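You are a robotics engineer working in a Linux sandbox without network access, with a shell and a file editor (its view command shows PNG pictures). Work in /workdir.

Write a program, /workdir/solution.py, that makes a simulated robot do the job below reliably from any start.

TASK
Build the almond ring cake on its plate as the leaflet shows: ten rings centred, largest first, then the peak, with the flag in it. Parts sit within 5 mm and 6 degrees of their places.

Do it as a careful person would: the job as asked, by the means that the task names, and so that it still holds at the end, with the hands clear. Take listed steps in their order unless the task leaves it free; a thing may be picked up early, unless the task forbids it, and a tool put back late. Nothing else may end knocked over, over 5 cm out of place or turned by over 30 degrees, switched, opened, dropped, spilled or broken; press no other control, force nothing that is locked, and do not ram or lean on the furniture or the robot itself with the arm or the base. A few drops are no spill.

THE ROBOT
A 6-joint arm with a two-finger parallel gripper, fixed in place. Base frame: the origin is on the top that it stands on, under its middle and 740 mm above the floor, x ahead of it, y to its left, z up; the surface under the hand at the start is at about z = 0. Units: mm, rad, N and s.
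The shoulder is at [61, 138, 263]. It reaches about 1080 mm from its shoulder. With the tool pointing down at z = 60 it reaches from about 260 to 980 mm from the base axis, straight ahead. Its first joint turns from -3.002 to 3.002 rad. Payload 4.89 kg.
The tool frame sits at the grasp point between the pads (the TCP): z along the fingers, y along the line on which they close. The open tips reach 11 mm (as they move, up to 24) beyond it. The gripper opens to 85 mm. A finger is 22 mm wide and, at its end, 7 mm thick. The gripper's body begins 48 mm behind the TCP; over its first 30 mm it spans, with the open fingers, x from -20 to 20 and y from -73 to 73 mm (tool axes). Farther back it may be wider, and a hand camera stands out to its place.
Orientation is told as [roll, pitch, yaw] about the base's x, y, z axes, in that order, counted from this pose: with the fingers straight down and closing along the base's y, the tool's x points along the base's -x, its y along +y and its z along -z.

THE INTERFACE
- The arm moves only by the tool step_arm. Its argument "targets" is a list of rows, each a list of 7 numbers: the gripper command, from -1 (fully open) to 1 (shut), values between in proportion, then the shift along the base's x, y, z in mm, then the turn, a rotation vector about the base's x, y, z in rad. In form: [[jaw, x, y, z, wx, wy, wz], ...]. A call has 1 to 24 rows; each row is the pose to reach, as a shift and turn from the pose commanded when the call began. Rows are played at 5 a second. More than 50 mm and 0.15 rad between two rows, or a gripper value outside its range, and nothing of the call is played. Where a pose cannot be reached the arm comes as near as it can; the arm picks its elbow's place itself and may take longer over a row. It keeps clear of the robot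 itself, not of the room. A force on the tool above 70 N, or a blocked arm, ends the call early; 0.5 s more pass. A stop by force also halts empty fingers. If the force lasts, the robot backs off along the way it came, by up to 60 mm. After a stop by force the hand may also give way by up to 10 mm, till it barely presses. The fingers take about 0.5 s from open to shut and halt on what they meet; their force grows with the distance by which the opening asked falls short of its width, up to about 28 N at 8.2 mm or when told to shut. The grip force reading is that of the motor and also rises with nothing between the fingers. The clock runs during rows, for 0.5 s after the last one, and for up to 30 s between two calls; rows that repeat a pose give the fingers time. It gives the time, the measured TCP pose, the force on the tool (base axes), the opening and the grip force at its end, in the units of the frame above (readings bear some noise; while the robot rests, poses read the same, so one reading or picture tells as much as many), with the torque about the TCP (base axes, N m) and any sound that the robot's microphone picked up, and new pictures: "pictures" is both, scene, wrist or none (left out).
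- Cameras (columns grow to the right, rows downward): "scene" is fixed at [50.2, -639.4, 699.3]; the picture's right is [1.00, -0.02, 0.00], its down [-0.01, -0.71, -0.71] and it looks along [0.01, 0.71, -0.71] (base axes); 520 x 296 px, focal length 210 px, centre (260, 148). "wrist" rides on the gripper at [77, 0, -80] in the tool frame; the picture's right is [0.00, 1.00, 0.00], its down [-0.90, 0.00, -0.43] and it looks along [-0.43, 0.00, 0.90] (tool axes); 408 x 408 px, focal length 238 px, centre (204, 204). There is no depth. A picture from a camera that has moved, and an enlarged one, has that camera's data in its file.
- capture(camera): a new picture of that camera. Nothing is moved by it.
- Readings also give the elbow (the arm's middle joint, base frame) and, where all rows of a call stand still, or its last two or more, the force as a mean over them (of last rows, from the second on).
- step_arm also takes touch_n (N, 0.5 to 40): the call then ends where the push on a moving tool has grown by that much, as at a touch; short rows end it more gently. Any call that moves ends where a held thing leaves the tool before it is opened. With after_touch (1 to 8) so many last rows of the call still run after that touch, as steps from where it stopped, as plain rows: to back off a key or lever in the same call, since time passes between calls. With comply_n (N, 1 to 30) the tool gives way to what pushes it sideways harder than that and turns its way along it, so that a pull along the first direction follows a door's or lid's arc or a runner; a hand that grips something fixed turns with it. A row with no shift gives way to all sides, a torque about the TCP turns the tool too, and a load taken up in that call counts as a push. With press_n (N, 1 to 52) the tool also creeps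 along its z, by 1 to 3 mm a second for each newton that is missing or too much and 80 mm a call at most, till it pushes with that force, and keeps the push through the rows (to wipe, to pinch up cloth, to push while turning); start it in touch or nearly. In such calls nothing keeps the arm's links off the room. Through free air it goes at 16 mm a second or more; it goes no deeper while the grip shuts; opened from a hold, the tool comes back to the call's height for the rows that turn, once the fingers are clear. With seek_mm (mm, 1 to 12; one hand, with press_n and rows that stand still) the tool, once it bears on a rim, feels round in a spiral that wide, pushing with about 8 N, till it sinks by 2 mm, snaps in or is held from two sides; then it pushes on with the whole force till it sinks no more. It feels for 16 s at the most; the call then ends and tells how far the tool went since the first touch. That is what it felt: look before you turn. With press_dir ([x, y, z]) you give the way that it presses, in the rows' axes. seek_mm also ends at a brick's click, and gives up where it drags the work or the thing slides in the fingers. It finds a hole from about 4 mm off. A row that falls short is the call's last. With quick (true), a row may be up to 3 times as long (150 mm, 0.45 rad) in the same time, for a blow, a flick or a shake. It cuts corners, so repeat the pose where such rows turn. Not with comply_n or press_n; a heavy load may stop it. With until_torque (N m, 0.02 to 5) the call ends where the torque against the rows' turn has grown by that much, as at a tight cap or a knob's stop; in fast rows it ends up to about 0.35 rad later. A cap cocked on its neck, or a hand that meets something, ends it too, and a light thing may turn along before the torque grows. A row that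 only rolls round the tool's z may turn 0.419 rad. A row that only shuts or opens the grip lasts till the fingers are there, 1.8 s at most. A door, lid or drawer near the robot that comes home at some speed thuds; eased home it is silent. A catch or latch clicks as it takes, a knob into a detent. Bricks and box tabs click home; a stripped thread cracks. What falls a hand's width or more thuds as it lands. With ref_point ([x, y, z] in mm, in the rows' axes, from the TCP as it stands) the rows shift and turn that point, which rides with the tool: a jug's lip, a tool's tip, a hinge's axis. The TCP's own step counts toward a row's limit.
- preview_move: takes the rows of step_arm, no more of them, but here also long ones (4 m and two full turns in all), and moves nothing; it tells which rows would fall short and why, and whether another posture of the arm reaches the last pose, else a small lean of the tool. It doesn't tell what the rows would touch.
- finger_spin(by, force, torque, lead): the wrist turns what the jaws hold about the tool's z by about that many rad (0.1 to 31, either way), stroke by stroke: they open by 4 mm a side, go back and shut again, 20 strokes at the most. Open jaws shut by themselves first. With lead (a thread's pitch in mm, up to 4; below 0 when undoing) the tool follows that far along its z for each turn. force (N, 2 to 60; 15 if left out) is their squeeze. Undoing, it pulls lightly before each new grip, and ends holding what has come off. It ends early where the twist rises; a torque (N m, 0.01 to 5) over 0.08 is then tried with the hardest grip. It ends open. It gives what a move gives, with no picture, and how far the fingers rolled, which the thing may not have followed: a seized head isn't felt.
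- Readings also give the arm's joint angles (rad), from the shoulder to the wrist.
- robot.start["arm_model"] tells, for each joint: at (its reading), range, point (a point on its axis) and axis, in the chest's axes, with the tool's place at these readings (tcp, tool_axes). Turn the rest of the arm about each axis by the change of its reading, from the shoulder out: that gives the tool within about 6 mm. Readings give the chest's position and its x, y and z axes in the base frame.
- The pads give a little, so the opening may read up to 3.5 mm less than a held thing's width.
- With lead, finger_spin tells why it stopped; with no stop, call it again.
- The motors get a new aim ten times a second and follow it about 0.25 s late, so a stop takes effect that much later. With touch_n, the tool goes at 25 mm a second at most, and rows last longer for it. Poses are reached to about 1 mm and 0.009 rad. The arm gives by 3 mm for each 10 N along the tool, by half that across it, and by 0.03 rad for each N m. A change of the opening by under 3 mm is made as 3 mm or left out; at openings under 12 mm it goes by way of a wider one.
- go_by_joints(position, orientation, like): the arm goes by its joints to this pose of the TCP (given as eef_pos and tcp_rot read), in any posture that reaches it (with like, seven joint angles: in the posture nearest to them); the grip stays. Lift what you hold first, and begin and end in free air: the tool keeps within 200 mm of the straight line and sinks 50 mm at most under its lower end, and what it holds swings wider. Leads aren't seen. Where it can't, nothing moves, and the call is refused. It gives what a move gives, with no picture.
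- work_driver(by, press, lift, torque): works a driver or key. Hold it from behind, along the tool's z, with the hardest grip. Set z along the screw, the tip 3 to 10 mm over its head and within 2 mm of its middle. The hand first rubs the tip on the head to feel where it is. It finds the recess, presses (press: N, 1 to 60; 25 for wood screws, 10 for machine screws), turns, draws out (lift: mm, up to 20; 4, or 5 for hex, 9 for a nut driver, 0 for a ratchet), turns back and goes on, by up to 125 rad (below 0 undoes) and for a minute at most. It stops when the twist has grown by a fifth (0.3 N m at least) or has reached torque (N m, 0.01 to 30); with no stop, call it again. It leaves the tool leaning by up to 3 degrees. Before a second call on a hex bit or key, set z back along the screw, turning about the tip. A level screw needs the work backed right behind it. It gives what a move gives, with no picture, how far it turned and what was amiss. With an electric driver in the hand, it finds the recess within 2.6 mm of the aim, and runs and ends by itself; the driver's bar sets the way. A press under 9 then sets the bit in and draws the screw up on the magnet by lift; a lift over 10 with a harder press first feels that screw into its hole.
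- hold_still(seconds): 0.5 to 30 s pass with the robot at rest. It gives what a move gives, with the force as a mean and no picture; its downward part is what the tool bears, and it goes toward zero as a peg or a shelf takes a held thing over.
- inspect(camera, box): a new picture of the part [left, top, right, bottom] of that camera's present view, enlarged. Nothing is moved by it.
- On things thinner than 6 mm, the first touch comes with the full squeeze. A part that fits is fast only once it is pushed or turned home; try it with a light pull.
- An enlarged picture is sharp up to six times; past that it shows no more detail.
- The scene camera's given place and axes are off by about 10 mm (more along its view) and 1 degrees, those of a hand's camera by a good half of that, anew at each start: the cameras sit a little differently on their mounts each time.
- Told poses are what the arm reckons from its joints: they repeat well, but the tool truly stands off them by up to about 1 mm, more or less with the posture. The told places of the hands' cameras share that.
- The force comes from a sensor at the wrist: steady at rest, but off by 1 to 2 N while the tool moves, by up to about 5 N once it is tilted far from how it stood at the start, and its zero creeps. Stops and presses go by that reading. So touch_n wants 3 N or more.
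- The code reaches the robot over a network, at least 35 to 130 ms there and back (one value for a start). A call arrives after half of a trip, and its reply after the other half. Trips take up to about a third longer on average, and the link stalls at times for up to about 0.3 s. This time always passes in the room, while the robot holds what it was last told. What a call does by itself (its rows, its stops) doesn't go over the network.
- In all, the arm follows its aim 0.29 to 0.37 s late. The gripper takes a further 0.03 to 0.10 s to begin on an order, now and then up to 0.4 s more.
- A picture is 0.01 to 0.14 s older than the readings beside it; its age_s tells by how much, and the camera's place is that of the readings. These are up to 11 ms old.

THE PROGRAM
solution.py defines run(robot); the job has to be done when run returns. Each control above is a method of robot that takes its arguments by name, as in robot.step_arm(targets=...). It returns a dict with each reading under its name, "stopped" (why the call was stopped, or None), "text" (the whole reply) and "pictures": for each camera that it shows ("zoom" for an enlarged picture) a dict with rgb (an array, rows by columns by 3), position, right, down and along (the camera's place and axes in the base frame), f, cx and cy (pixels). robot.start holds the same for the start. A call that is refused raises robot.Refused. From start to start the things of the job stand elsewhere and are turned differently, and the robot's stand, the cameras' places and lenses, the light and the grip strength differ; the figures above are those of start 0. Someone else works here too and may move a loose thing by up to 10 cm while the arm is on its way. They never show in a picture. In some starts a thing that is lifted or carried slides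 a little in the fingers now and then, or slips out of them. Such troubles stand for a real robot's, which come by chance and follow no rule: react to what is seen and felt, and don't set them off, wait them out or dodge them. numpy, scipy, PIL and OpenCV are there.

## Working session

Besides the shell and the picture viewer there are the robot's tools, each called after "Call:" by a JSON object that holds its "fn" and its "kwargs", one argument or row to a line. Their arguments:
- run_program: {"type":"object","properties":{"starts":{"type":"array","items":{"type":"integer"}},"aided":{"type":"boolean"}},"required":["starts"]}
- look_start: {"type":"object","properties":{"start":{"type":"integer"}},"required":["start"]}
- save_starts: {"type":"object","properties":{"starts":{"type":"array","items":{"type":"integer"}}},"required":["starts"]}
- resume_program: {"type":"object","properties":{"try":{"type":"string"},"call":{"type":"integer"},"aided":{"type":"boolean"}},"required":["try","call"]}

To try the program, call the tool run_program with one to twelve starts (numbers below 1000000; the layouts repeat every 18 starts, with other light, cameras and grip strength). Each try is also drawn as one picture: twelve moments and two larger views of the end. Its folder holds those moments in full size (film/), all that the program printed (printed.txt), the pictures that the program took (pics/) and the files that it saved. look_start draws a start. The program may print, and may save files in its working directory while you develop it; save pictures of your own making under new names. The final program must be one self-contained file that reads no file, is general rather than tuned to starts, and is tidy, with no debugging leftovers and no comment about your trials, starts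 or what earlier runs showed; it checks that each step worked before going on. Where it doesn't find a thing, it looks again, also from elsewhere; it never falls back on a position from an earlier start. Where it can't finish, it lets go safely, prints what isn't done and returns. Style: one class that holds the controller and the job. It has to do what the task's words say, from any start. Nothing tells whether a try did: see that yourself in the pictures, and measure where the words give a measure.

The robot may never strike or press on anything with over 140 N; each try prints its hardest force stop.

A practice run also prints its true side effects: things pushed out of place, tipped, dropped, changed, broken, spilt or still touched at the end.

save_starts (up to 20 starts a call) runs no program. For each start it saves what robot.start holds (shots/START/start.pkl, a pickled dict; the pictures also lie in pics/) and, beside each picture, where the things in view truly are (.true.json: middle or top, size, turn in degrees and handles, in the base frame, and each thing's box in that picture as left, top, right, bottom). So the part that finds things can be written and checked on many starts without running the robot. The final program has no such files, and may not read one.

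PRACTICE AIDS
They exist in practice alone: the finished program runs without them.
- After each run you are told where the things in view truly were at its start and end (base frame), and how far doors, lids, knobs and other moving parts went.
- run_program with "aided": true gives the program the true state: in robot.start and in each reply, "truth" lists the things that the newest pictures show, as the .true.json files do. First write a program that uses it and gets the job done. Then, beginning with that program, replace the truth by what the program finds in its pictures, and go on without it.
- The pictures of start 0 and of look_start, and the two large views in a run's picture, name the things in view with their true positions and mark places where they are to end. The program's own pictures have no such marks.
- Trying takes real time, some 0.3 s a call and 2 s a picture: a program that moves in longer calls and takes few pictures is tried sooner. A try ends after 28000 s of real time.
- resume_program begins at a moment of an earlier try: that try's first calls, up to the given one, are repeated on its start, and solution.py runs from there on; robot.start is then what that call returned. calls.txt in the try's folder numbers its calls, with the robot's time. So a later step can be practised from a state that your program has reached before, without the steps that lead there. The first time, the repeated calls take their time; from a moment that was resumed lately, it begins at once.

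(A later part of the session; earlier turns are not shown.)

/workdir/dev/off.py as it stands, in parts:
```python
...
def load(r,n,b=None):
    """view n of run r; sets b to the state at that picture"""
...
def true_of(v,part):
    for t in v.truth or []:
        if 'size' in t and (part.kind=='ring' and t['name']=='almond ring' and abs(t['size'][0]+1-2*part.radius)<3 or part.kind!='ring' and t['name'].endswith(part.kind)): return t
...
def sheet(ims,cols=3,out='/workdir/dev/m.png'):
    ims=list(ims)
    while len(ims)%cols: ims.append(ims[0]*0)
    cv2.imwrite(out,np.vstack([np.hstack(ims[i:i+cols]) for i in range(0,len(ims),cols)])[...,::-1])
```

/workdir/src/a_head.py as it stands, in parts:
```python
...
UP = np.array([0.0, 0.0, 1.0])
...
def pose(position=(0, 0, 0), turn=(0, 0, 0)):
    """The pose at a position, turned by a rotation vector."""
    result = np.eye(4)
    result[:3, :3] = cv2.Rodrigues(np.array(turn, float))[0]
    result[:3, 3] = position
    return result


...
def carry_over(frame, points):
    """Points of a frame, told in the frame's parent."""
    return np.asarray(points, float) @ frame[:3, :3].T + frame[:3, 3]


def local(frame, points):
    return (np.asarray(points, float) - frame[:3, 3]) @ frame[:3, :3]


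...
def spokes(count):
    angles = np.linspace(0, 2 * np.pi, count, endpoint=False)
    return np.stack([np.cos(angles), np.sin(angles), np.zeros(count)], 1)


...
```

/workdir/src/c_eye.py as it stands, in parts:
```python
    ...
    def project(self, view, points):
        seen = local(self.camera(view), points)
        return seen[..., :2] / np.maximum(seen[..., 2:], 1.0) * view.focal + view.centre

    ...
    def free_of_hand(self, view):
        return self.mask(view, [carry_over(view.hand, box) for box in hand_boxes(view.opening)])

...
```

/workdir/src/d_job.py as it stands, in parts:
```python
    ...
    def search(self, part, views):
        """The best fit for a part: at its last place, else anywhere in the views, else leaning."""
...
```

View /workdir/dev/m.png

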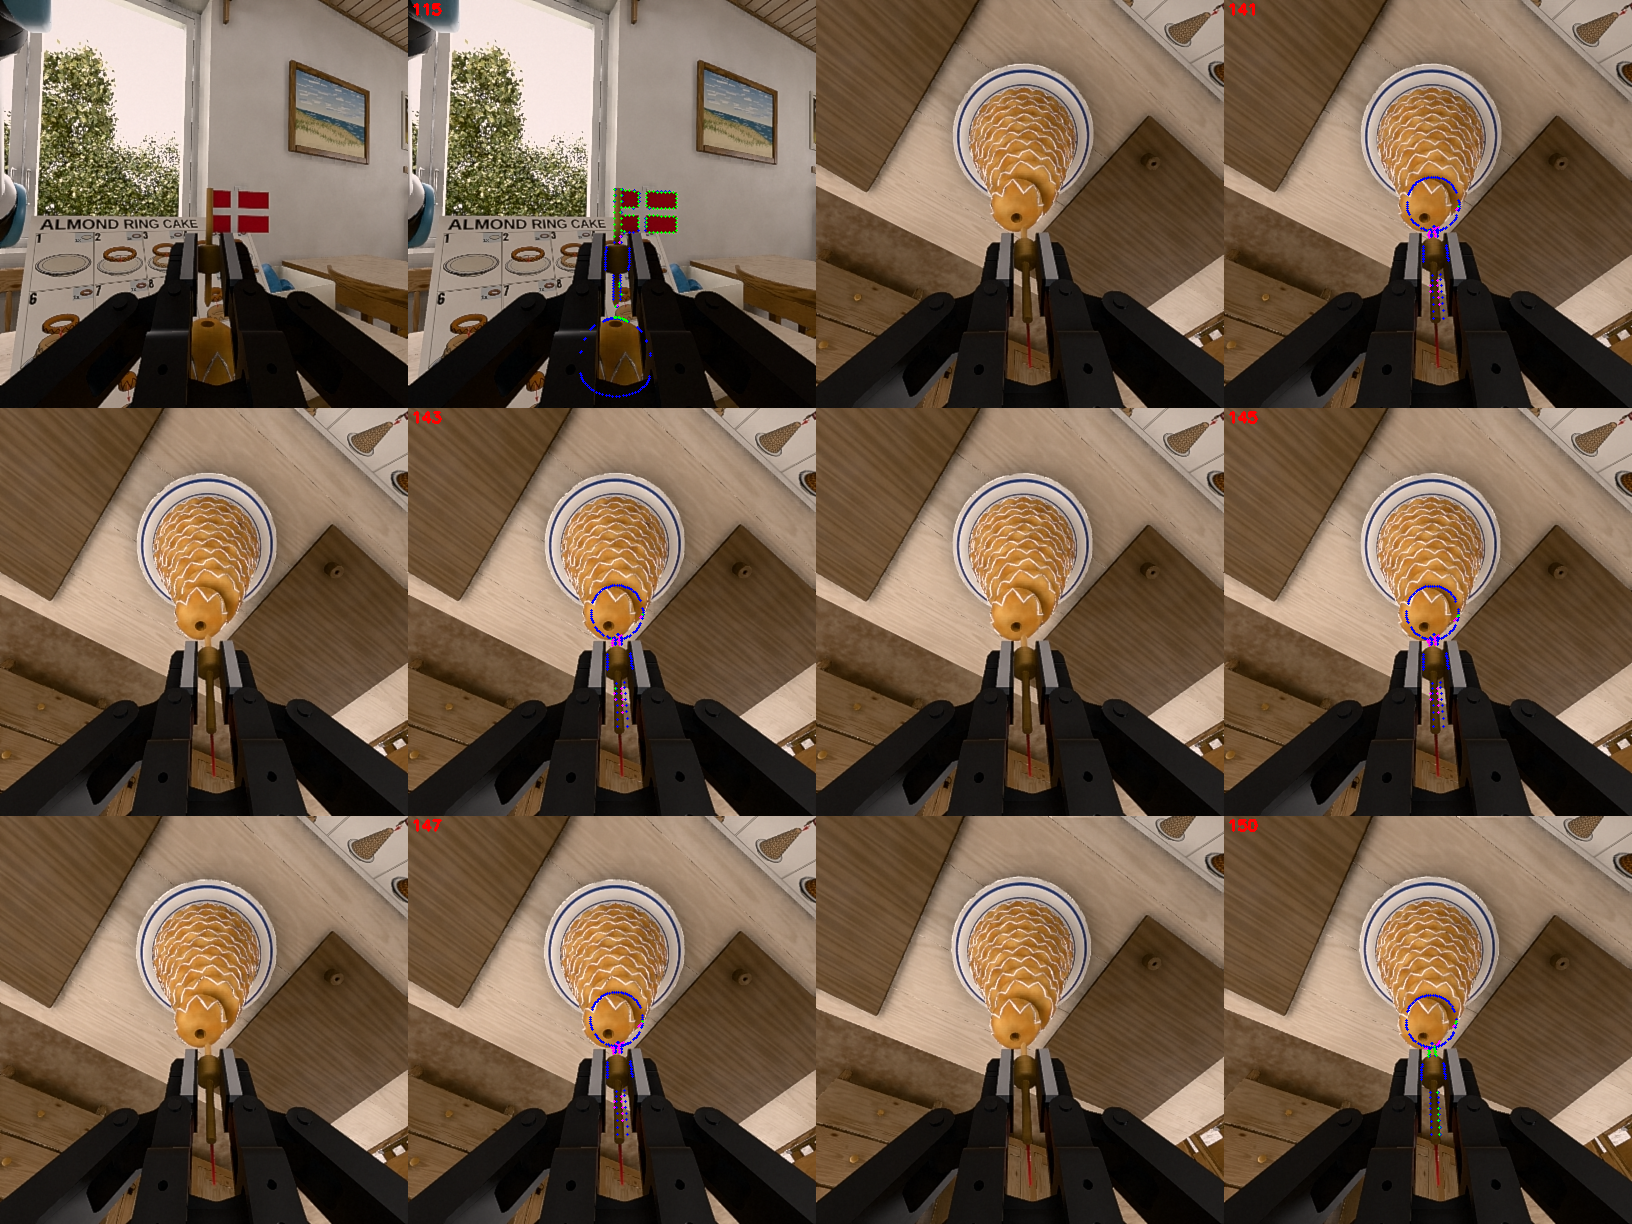

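```bash
cd /workdir; grep -h ">>>\|in flag frame" runs/02[3-6]_*/printed.txt | cut -c1-150 | head -70; grep -n "look flag" runs/027_start1/printed.txt | cut -c1-170 | head; ls runs/027_start1/s*.pkl runs/027_start2/s*.pkl | sed 's/.*start//' | tr '\n' ' '
```

```text
[597s p115 c323]    in flag frame: off [ 3.  -0.1  0.6]
>>> (0.8, 0.6, 0) flag [633.0, -76.0, 228.0] -173.0 TILT 7 peak [650.0, -74.0, 203.0] 0
[624s p119 c337]    in flag frame: off [1.9 0.2 0.4]
>>> (-1.5, 2, 0.1) flag [633.0, -76.0, 228.0] -173.0 TILT 7 peak [650.0, -74.0, 203.0] 0
[649s p123 c351]    in flag frame: off [ 2.2 -0.1  0.4]
>>> (0.8, 0.6, 0) flag [637.0, -75.0, 229.0] -173.0 TILT 0 peak [651.0, -73.0, 203.0] 0
[674s p127 c365]    in flag frame: off [-1.2 -0.4  0.1]
>>> (0, 1.5, 0) flag [633.0, -75.0, 228.0] -172.0 TILT 7 peak [650.0, -73.0, 203.0] 0
[699s p131 c379]    in flag frame: off [ 2.4 -0.8  0.5]
>>> (0.8, 3, 0) flag [635.0, -75.0, 228.0] -173.0 TILT 3 peak [651.0, -73.0, 203.0] 0
[724s p135 c393]    in flag frame: off [-0.1 -1.3  0.2]
>>> (-1, 0.6, 0) flag [633.0, -78.0, 228.0] -167.0 TILT 6 peak [649.0, -74.0, 203.0] 0
[748s p139 c407]    in flag frame: off [3.1 0.2 0.6]
>>> (1.5, 0.6, 0) flag [638.0, -76.0, 229.0] -166.0 TILT 0 peak [652.0, -73.0, 203.0] 0
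[774s p143 c421]    in flag frame: off [-2.  -0.8 -0.1]
>>> (0.8, 0.6, 0.04) flag [636.0, -78.0, 228.0] -163.0 TILT 5 peak [651.0, -73.0, 203.0] 0
[798s p147 c435]    in flag frame: off [-0.2 -0.5  0.7]
>>> (0.8, 0.6, -0.04) flag [634.0, -80.0, 228.0] -159.0 TILT 7 peak [650.0, -73.0, 203.0] 0
[824s p151 c449]    in flag frame: off [ 2.2 -0.7  0.7]
>>> (0.8, 5, 0) flag [636.0, -78.0, 228.0] -162.0 TILT 4 peak [650.0, -73.0, 203.0] 0
91:[600s p119 c323] look flag n1 share 1.00/254 [667.4 146.1  12.8] t89.7 err[0.4 1.1 0.8] T90 seat-off 
98:[645s p125 c342] look flag n37 share 0.93/161 [608.3 -35.5 227.5] t6.4 err[ 0.3  0.5 -0.5] T6 seat-off [-1.9 -0.2  0.2]
103:[672s p129 c355] look flag n1 share 0.91/165 [611.4 -35.  228.5] t3.2 err[ 0.4  1.  -0.5] T2 seat-off [0.7 1.1 0.3]
107:[697s p133 c368] look flag n1 share 0.89/162 [610.  -36.7 227.4] t6.9 err[-0.   0.3 -0.6] T7 seat-off [-1.   1.   0.1]
112:[723s p137 c381] look flag n1 share 0.88/165 [611.4 -34.1 227.9] t5.2 err[-0.6  0.9 -0.1] T5 seat-off [0.4 3.2 0.2]
117:[749s p141 c394] look flag n1 share 0.90/168 [613.2 -34.  228.2] t4.5 err[0.2 1.  0.2] T4 seat-off [2.  3.8 0.3]
121:[774s p145 c407] look flag n1 share 0.87/171 [615.3 -35.  228.3] t4.5 err[0.3 1.  0.3] T4 seat-off [3.2 4.3 0.4]
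175:[927s p177 c497] look flag n48 share 0.98/254 [ 662.3 -198.3    4. ] t90.7 err[ 0.3  0.7 -0. ] T90 seat-off 
1/s0052.pkl 1/s0059.pkl 1/s0071.pkl 1/s0086.pkl 1/s0092.pkl 1/s0107.pkl 1/s0113.pkl 1/s0133.pkl 1/s0139.pkl 1/s0155.pkl 1/s0161.pkl 1/s0174.pkl 1/s0180.pkl 1/s0186.pkl 1/s0201.pkl 1/s0207.pkl 1/s0222.pkl 1/s0228.pkl 1/s0244.pkl 1/s0250.pkl 1/s0268.pkl 1/s0274.pkl 1/s0292.pkl 1/s0298.pkl 1/s0313.pkl 1/s0319.pkl 1/s0336.pkl 1/s0349.pkl 1/s0362.pkl 1/s0375.pkl 1/s0388.pkl 1/s0401.pkl 1/s0417.pkl 1/s0423.pkl 1/s0429.pkl 1/s0435.pkl 1/s0441.pkl 1/s0443.pkl 1/s0449.pkl 1/s0455.pkl 1/s0461.pkl 1/s0467.pkl 1/s0473.pkl 1/s0475.pkl 1/s0481.pkl 1/s0487.pkl 2/s0052.pkl 2/s0069.pkl 2/s0075.pkl 2/s0090.pkl 2/s0096.pkl 2/s0112.pkl 2/s0118.pkl 2/s0140.pkl 2/s0146.pkl 2/s0163.pkl 2/s0169.pkl 2/s0184.pkl 2/s0190.pkl 2/s0209.pkl 2/s0215.pkl 2/s0235.pkl 2/s0241.pkl 2/s0261.pkl 2/s0267.pkl 2/s0287.pkl 2/s0293.pkl 2/s0312.pkl 2/s0318.pkl 2/s0327.pkl 2/s0341.pkl 2/s0359.pkl 2/s0372.pkl 2/s0385.pkl 2/s0398.pkl 2/s0411.pkl 2/s0428.pkl 2/s0434.pkl 2/s0440.pkl 2/s0446.pkl 2/s0448.pkl 2/s0454.pkl 2/s0460.pkl 2/s0466.pkl 2/s0472.pkl 2/s0478.pkl 2/s0480.pkl 2/s0486.pkl 2/s0492.pkl 2/s0512.pkl 2/s0531.pkl 2/s0537.pkl 2/s0554.pkl 2/s0567.pkl 2/s0580.pkl 2/s0593.pkl 2/s0609.pkl 2/s0611.pkl 2/s0617.pkl 2/s0623.pkl 2/s0629.pkl 2/s0635.pkl 2/s0641.pkl 2/s0643.pkl 2/s0649.pkl 2/s0655.pkl 2/s0661.pkl 2/s0667.pkl 2/s0673.pkl 2/s0675.pkl 2/s0681.pkl 2/s0701.pkl 2/s0728.pkl 2/s0766.pkl 2/s0782.pkl 2/s0788.pkl 2/s0807.pkl 2/s0813.pkl 2/s0836.pkl 2/s0859.pkl 2/s0877.pkl 
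```

```bash
cd /workdir; grep -A12 "look flag" runs/027_start11/printed.txt | head -24 | cut -c1-190; ls runs/027_start11 | grep -v "^[sv][0-9]" ; cat > dev/t2.py <<'E'
exec(open('/workdir/dev/off.py').read())
import re
ims=[]
log=open(f'runs/027_start11/printed.txt').read().split('\n')
n=[int(re.search(r' p(\d+) ',l).group(1)) for l in log if 'look flag' in l][0]
for k in (n-1,n,n+1):
    b,v=load('027_start11',k)
    c=b.project(v,b.flag.pose[:3,3]).astype(int)
    x0,y0=np.clip(c-68,0,408-136)
    ims.append(cv2.resize(v.rgb[y0:y0+136,x0:x0+136],None,fx=4,fy=4,interpolation=cv2.INTER_CUBIC))
print(b.flag.pose, b.snags, local(b.flag.pose,b.snags[:,:3]))
sheet(ims,3)
E
python dev/t2.py
```

```text
[617s p116 c318] look flag n1 share 1.00/252 [639.9 228.   12. ] t92.7 err[ 0.9  1.  -0. ] T94 seat-off 
[617s p116 c318]   holder [[22.  3.]]
[617s p116 c318]   grip flag cost 2.1 angles [ 13.9  17.4 -15.2  40. ] room 53
[622s p117 c321]   lower left 15.3 F [0.8, 1.9, 0.7] stopped in row 7: the force on the tool 
Trying again: something is in the way of the fingers at the flag.
[631s p119 c326] look flag n1 share 1.00/252 [640.  228.6  11.7] t92.6 err[ 1.   1.6 -0.3] T94 seat-off 
[631s p119 c326]   holder [[22.  3.]]
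[631s p119 c326]   grip flag cost 2.1 angles [ 14.   17.4 -15.2  40. ] room 53
[636s p120 c329]   lower left 16.6 F [-0.7, 0.6, 1.4] stopped in row 7: the force on the tool 
Trying again: something is in the way of the fingers at the flag.
[645s p122 c334] look flag n1 share 1.00/252 [639.8 229.8  11.8] t93.2 err[ 0.8  1.8 -0.2] T94 seat-off 
[645s p122 c334]   holder [[22.5  1.5]]
[645s p122 c334]   grip flag cost 2.7 angles [ 14.1  17.4 -15.2  39.8] room 52
[650s p123 c337]   lower left 16.6 F [-0.2, 0.2, 0.8] stopped in row 7: the force on the tool 
Trying again: something is in the way of the fingers at the flag.
[659s p125 c342] look flag n1 share 1.00/252 [639.7 230.   11.3] t92.9 err[ 0.7  1.  -0.7] T94 seat-off 
[659s p125 c342]   holder [[22.5  1.5]]
[659s p125 c342]   grip flag cost 2.7 angles [ 14.1  17.4 -15.1  39.8] room 52
[664s p126 c345]   lower left 17.2 F [0.6, 0.7, 0.5] stopped in row 7: the force on the tool 
Trying again: something is in the way of the fingers at the flag.
[672s p128 c350] look flag n1 share 1.00/252 [639.5 230.1  11.7] t93.1 err[ 0.5  1.1 -0.3] T94 seat-off 
[672s p128 c350]   holder [[23.  1.]]
[672s p128 c350]   grip flag cost 2.7 angles [ 14.1  17.4 -15.2  39.9] room 52
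[678s p129 c353]   lower left 17.3 F [-0.3, 1.8, 1.0] stopped in row 7: the force on the tool 
calls.txt
film
film.png
pics
printed.txt
solution.py
[[ -0.9  -0.2   0.4 649.8]
 [  0.4   0.1   0.9 216.1]
 [ -0.2   1.   -0.   15.1]
 [  0.    0.    0.    1. ]] [[671.8 219.1  14.   10.5]
 [671.8 219.1  21.   10.5]] [[-18.2  -4.1  12.1]
 [-19.5   2.7  11.8]]
```

View /workdir/dev/m.png

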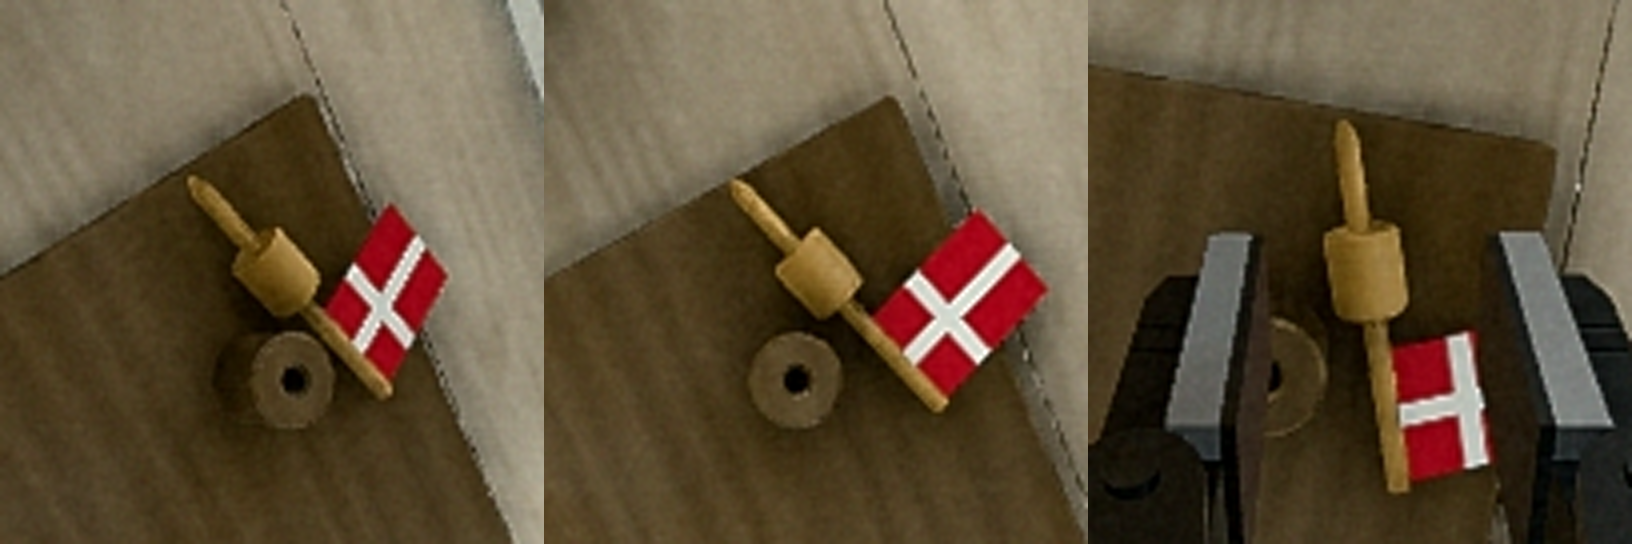

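```bash
cd /workdir; cat > dev/t3.py <<'E'
exec(open('/workdir/dev/off.py').read())
ims=[]
for s,n in [(12,115),(12,141),(12,158),(12,171),(2,120),(2,142),(2,187),(2,205),(1,122),(1,148),(1,180),(2,230)]:
    b,v=load(f'027_start{s}',n)
    m=carry_over(b.peak.pose,25*UP)
    c=b.project(v,m).astype(int)
    x0,y0=np.clip(c-34,0,408-68)
    im=cv2.resize(v.rgb[y0:y0+68,x0:x0+68],None,fx=6,fy=6,interpolation=cv2.INTER_CUBIC)
    free=cv2.resize(b.free_of_hand(v)[y0:y0+68,x0:x0+68],None,fx=6,fy=6)
    im[...,2]=np.where(free<.5,120,im[...,2])
    for u in (b.project(v,m+spokes(16)*4)+.5-(x0,y0))*6: cv2.circle(im,(int(u[0]),int(u[1])),1,(0,255,0),-1)
    t=true_of(v,b.peak)
    if t:
        for u in (b.project(v,np.array(t['centre'])+12.5*UP+spokes(16)*4)+.5-(x0,y0))*6: cv2.circle(im,(int(u[0]),int(u[1])),1,(0,255,255),-1)
    ims.append(im)
sheet(ims,4)
E
python dev/t3.py
```

```text
(no output)
```

View /workdir/dev/m.png

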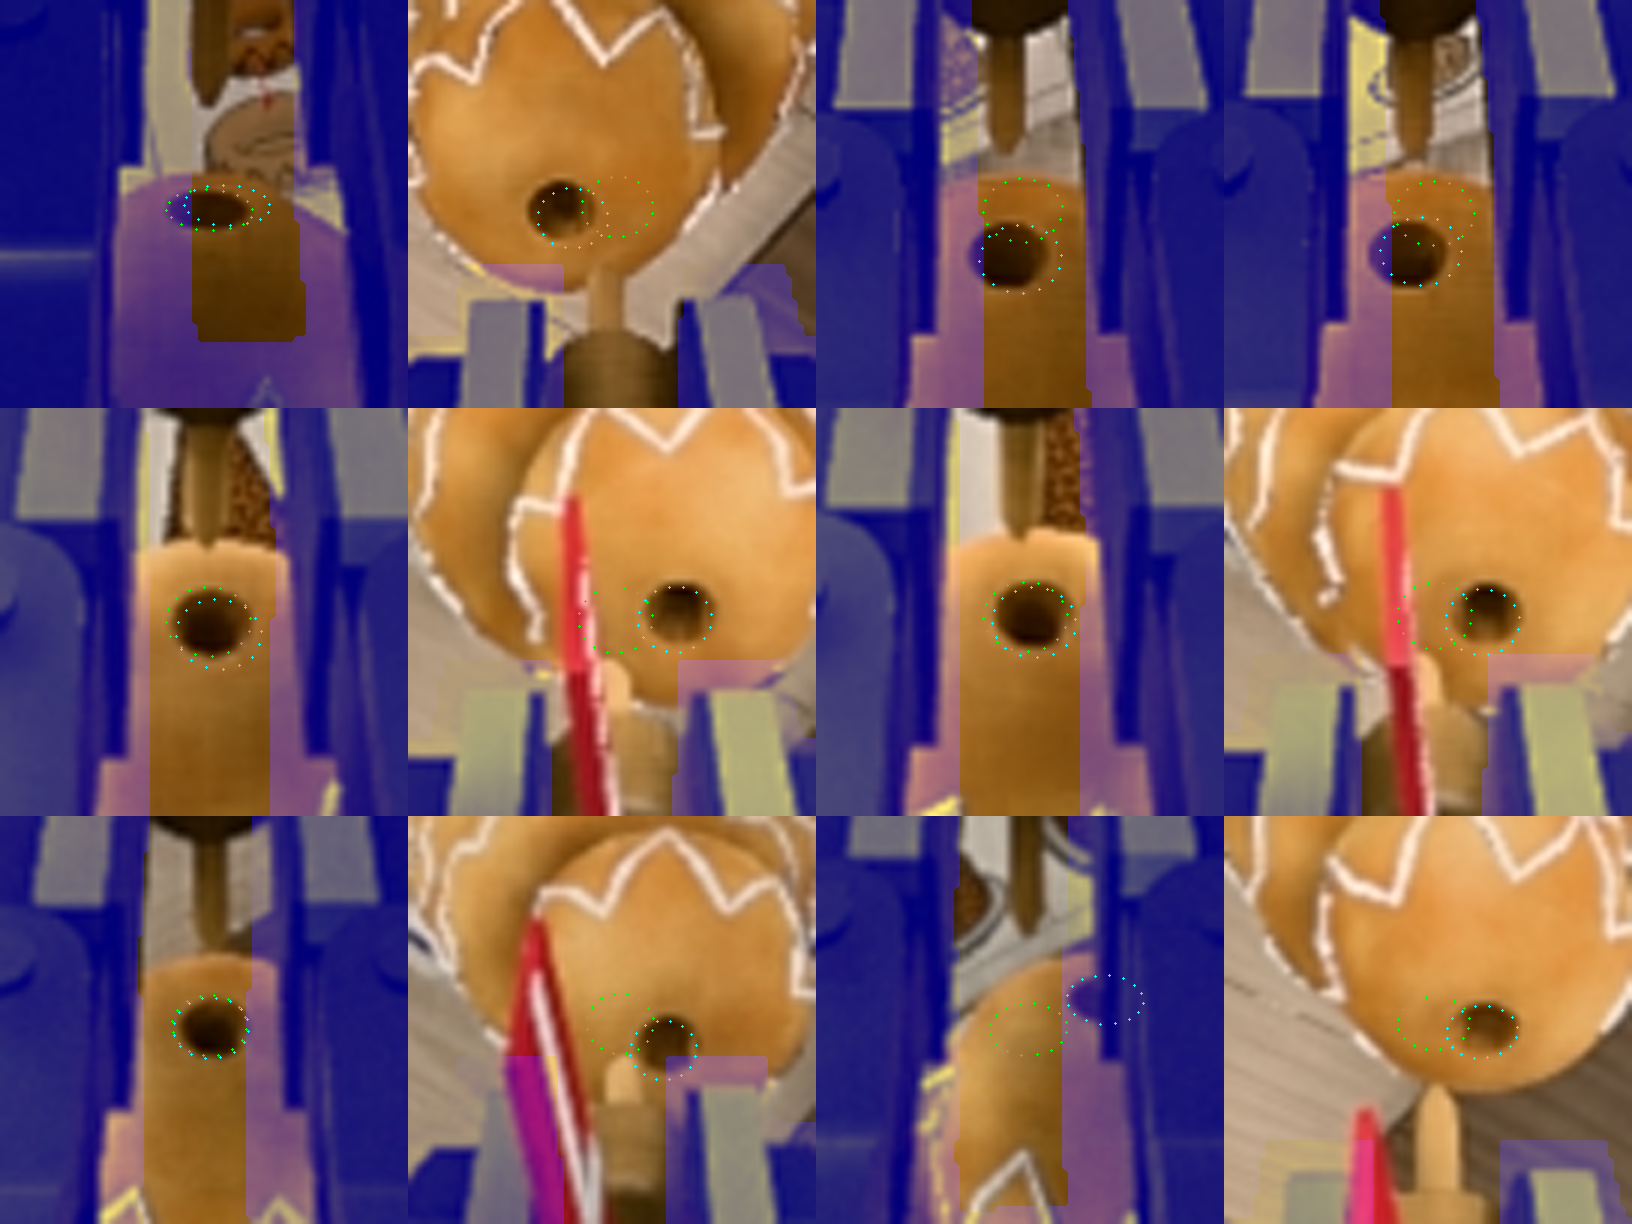

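```bash
cd /workdir; grep -h "look \(50\|60\|70\|peak\).*seat-off \[" runs/027_*/printed.txt | cut -c1-150; tail -22 runs/027_start3/printed.txt | cut -c1-170 | head -12
```

```text
[471s p93 c250] look 70 mm ring n1 share 0.95/147 [625.4 -32.1 149.8] t0.1 err[-0.6  0.9 -0.2] T0 seat-off [ 0.2  0.8 -0.2]
[513s p101 c274] look 60 mm ring n1 share 0.90/149 [625.5 -32.  166. ] t0.1 err[-0.5  1.  -0. ] T0 seat-off [ 0.4  0.9 -0.1]
[554s p109 c298] look 50 mm ring n1 share 0.91/151 [625.1 -31.7 181.8] t0.3 err[ 0.1  0.3 -0.2] T0 seat-off [-0.1  1.2 -0.3]
[592s p117 c319] look peak n1 share 0.84/108 [624.7 -31.5 202.7] t0.0 err[-0.3  0.5 -0.3] T0 seat-off [-0.4  1.4  0.2]
[448s p88 c236] look 70 mm ring n1 share 0.94/155 [561.7  34.5 149.5] t0.1 err[-0.3  0.5 -0.5] T0 seat-off [ 0.6  0.2 -0.1]
[490s p96 c258] look 60 mm ring n1 share 0.92/152 [561.3  34.2 165.8] t0.0 err[ 0.3  0.2 -0.2] T0 seat-off [ 0.2 -0.1  0.3]
[532s p104 c280] look 50 mm ring n1 share 0.92/151 [560.6  34.2 181.8] t0.2 err[-0.4  0.2 -0.2] T0 seat-off [-0.5 -0.2  0.2]
[571s p112 c301] look peak n1 share 0.83/108 [561.2  35.  202. ] t0.0 err[ 0.2  0.  -1. ] T0 seat-off [ 0.1  0.6 -0.1]
[493s p90 c249] look 70 mm ring n1 share 0.95/153 [601.8  50.8 150.1] t0.1 err[0.8 0.8 0.1] T0 seat-off [0.  0.3 0. ]
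[533s p98 c271] look 60 mm ring n1 share 0.97/152 [601.3  51.7 165.9] t0.0 err[ 0.3  0.7 -0.1] T0 seat-off [-0.5  1.2 -0.2]
[569s p106 c291] look 50 mm ring n1 share 0.93/151 [601.5  51.6 182.2] t0.2 err[0.5 1.6 0.2] T0 seat-off [-0.2  1.1  0.1]
[609s p114 c314] look peak n1 share 0.93/108 [601.9  51.  202.4] t0.1 err[ 0.9  1.  -0.6] T0 seat-off [ 0.1  0.5 -0.1]
[448s p83 c238] look 70 mm ring n1 share 0.96/154 [589.1  -4.9 149.9] t0.0 err[-0.9 -0.9 -0.1] T0 seat-off [-0.3 -2.  -0.1]
[490s p91 c262] look 60 mm ring n1 share 0.92/153 [589.1  -3.8 166.2] t0.1 err[-0.9 -0.8  0.2] T0 seat-off [-0.3 -0.9  0.2]
[533s p99 c288] look 50 mm ring n1 share 0.97/150 [588.   -3.2 181. ] t0.3 err[-1.  -1.2 -1. ] T0 seat-off [-1.3 -0.3 -1. ]
[570s p107 c309] look peak n1 share 0.91/110 [589.6  -4.8 202.7] t0.0 err[-1.4 -0.8 -0.3] T0 seat-off [ 0.3 -1.9  0.2]
[471s p83 c241] look 70 mm ring n1 share 0.94/156 [599.4  50.6 150.9] t0.2 err[-0.6  0.6  0.9] T0 seat-off [-0.2 -0.   0.1]
[517s p91 c267] look 60 mm ring n1 share 0.95/152 [600.1  51.  166.9] t0.0 err[-0.9  1.   0.9] T0 seat-off [0.5 0.3 0.1]
[562s p99 c293] look 50 mm ring n1 share 0.93/152 [599.8  50.6 182.4] t0.0 err[-1.2  0.6  0.4] T0 seat-off [ 0.2 -0.1 -0.4]
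[606s p107 c318] look peak n1 share 0.89/109 [599.8  51.7 203.5] t0.1 err[-1.2  0.7  0.5] T0 seat-off [0.2 1.1 0.2]
[997s p176 c518] look peak n1 share 0.96/72 [602.8  60.3 203.3] t0.0 err[-1.2  1.3  0.3] T0 seat-off [ 3.3  9.5 -0. ]
[1033s p182 c537] look peak n80 share 0.91/108 [599.5  51.7 203.4] t3.6 err[-0.5  0.7  0.4] T0 seat-off [0.3 1.7 0.1]
[1361s p242 c707] look 70 mm ring n86 share 0.71/41 [559.5  46.9  13.5] t3.8 err[ -42.5   -3.1 -136.5] T0 seat-off [1.1 0.3 0.1]
[1384s p247 c717] look 70 mm ring n92 share 0.77/43 [608.8  51.9 152.6] t17.0 err[6.8 1.9 2.6] T0 seat-off [ 9.1 -1.   2.1]
[1423s p252 c734] look 70 mm ring n92 share 0.61/56 [598.1  57.2 158. ] t37.8 err[-3.9  7.2  8. ] T0 seat-off [ 9.1 -1.   2.1]
[1446s p257 c744] look 70 mm ring n88 share 0.69/49 [610.1  49.4 145.1] t21.2 err[ 8.1 -0.6 -4.9] T0 seat-off [ 0.5  0.3 -2.6]
[1499s p267 c766] look 70 mm ring n90 share 0.78/46 [597.2  54.  154. ] t38.3 err[-4.8  4.   4. ] T0 seat-off [-2.5 -1.3 -3.3]
[1516s p270 c772] look 60 mm ring n84 share 0.80/65 [601.4  54.9 168.8] t23.8 err[-1.6  4.9  2.8] T0 seat-off [4.7 6.4 1.7]
[1554s p275 c788] look 60 mm ring n1 share 0.91/149 [602.1  51.3 166.9] t0.0 err[-0.9  1.3  0.9] T0 seat-off [2.7 0.7 0.1]
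[1608s p285 c819] look 50 mm ring n2 share 0.94/139 [598.7  51.  182.3] t8.8 err[-0.3  1.   0.3] T0 seat-off [-1.8  0.9 -0.5]
[1647s p291 c842] look 50 mm ring n2 share 0.88/138 [598.9  51.  181.5] t9.4 err[-0.1  1.  -0.5] T0 seat-off [-1.8  0.7 -1.3]
[1685s p297 c865] look 50 mm ring n2 share 0.93/138 [598.9  51.  181.7] t10.6 err[-0.1  1.  -0.3] T0 seat-off [-1.9  0.8 -1. ]
[1716s p301 c883] look 50 mm ring n82 share 0.83/54 [588.2  54.7 170.1] t40.3 err[-858.8  216.7  902.1] T180 seat-off [-1.9  0.8 -1. ]
[515s p98 c266] look 70 mm ring n1 share 0.97/157 [557.5   5.3 150. ] t0.2 err[ 0.5 -0.7 -0. ] T0 seat-off [-0.4 -0.8  0.3]
[556s p106 c288] look 60 mm ring n1 share 0.97/151 [559.    6.4 166.1] t0.0 err[ 1.  -0.6  0.1] T0 seat-off [1.1 0.4 0.4]
  File "solution.py", line 1085, in locate
    if part.pose is not None and self.close_look(part, yaw):
                                 ~~~~~~~~~~~~~~~^^^^^^^^^^^
  File "solution.py", line 1469, in close_look
    ok = super().close_look(part, yaw)
  File "solution.py", line 1049, in close_look
    found = self.search(part, views)
  File "solution.py", line 1031, in search
    fits += self.spot(part, views, self.levels(part))
            ~~~~~~~~~^^^^^^^^^^^^^^^^^^^^^^^^^^^^^^^^
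  File "solution.py", line 805, in spot
    for guess in (guess for level in levels for guess in self.round_guesses(part, view, level)):
```

```bash
cd /workdir; cat > dev/t4.py <<'E'
exec(open('/workdir/dev/off.py').read())
for s in (12,2,1):
    b=None; out=[]
    for n in range(1,123):
        b,v=load(f'027_start{s}',n,b)
        out.append((np.linalg.norm((v.hand-b.hand)[:3,3]),n))
    a=np.array(out); print(s,np.percentile(a[:,0],[50,75,90,100]).round(2), [(int(n),round(float(d),1)) for d,n in out if d>0.6])
print(b.reading.keys())
E
python dev/t4.py; grep -h "lower left" runs/027_*/printed.txt | awk '{print $6}' | sort -n | uniq -c | tr '\n' ' '; sed -n 300,345p runs/027_start12/calls.txt | cut -c1-200 | head -30
```

```text
12 [0.4 0.6 0.9 1.6] [(1, 1.2), (4, 1.2), (5, 1.0), (6, 0.8), (11, 0.8), (12, 1.1), (13, 1.2), (16, 1.6), (17, 0.6), (18, 0.6), (20, 0.7), (21, 0.7), (22, 0.9), (23, 0.9), (30, 0.7), (31, 0.9), (36, 0.8), (37, 0.9), (38, 0.7), (39, 1.0), (40, 0.6), (47, 0.6), (59, 0.7), (76, 0.6), (81, 0.6), (100, 0.6), (110, 1.0), (113, 1.0), (114, 0.6), (115, 0.7), (118, 0.6)]
2 [0.4 0.6 0.8 1.2] [(1, 0.9), (4, 0.8), (5, 0.9), (6, 1.1), (13, 0.9), (16, 1.2), (17, 0.7), (19, 0.6), (23, 0.7), (30, 0.7), (31, 0.8), (50, 0.7), (54, 0.6), (55, 0.8), (61, 0.6), (63, 0.8), (66, 0.6), (75, 0.7), (92, 0.8), (109, 0.7), (113, 0.6), (117, 0.6), (118, 1.2), (119, 1.1), (120, 0.8)]
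1 [0.4 0.6 0.8 1.4] [(1, 0.9), (4, 1.2), (5, 0.8), (6, 0.6), (12, 0.9), (13, 0.8), (14, 0.6), (16, 1.4), (17, 1.0), (22, 0.8), (23, 0.6), (24, 0.6), (25, 0.7), (28, 1.1), (30, 0.9), (31, 0.9), (38, 0.7), (39, 0.8), (47, 0.8), (48, 0.7), (54, 0.6), (55, 0.7), (82, 0.7), (106, 0.7), (112, 0.7), (116, 0.6), (120, 0.9), (121, 0.9)]
dict_keys(['stopped', 'text', 'clock', 'eef_pos', 'tcp_rot', 'contact_force', 'mean force', 'moment', 'opening', 'gripper_force', 'joint angles', 'elbow', "joints allow a turn about the tool's z of", 'chest position', 'chest axes', 'truth'])
      1 -1.1       2 -0.9       3 -0.8       4 -0.7       4 -0.6       5 -0.5       5 -0.4      12 -0.3      13 -0.2      17 -0.1       3 -0.0       5 0.0       9 0.1       8 0.2       2 0.3       4 0.4       1 0.5       1 0.6       2 0.7       1 1.6       1 2.2       1 3.3       1 4.4       1 15.3       1 16.3       3 16.6       1 16.7       1 16.8       2 16.9       1 17.0       1 17.1       2 17.2       2 17.3       1 17.4       1 18.0       3 18.1       1 18.2 300 555.7 s step_arm
301 555.7 s capture
302 558.1 s step_arm
303 559.8 s step_arm
304 563.6 s step_arm
305 563.6 s capture
306 567.2 s step_arm
307 567.2 s capture
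308 570.4 s step_arm
309 570.5 s capture
310 574.9 s step_arm
311 574.9 s capture
312 578.1 s step_arm
313 578.1 s capture
314 582.2 s step_arm
315 582.3 s capture
316 585.2 s step_arm
317 587.0 s step_arm
318 592.5 s step_arm
319 593.4 s step_arm
320 593.5 s capture
321 596.6 s step_arm
322 596.7 s capture
323 601.2 s step_arm
324 601.2 s capture
325 604.2 s step_arm
326 605.5 s step_arm
327 607.2 s step_arm
328 607.3 s capture
329 613.1 s step_arm
```

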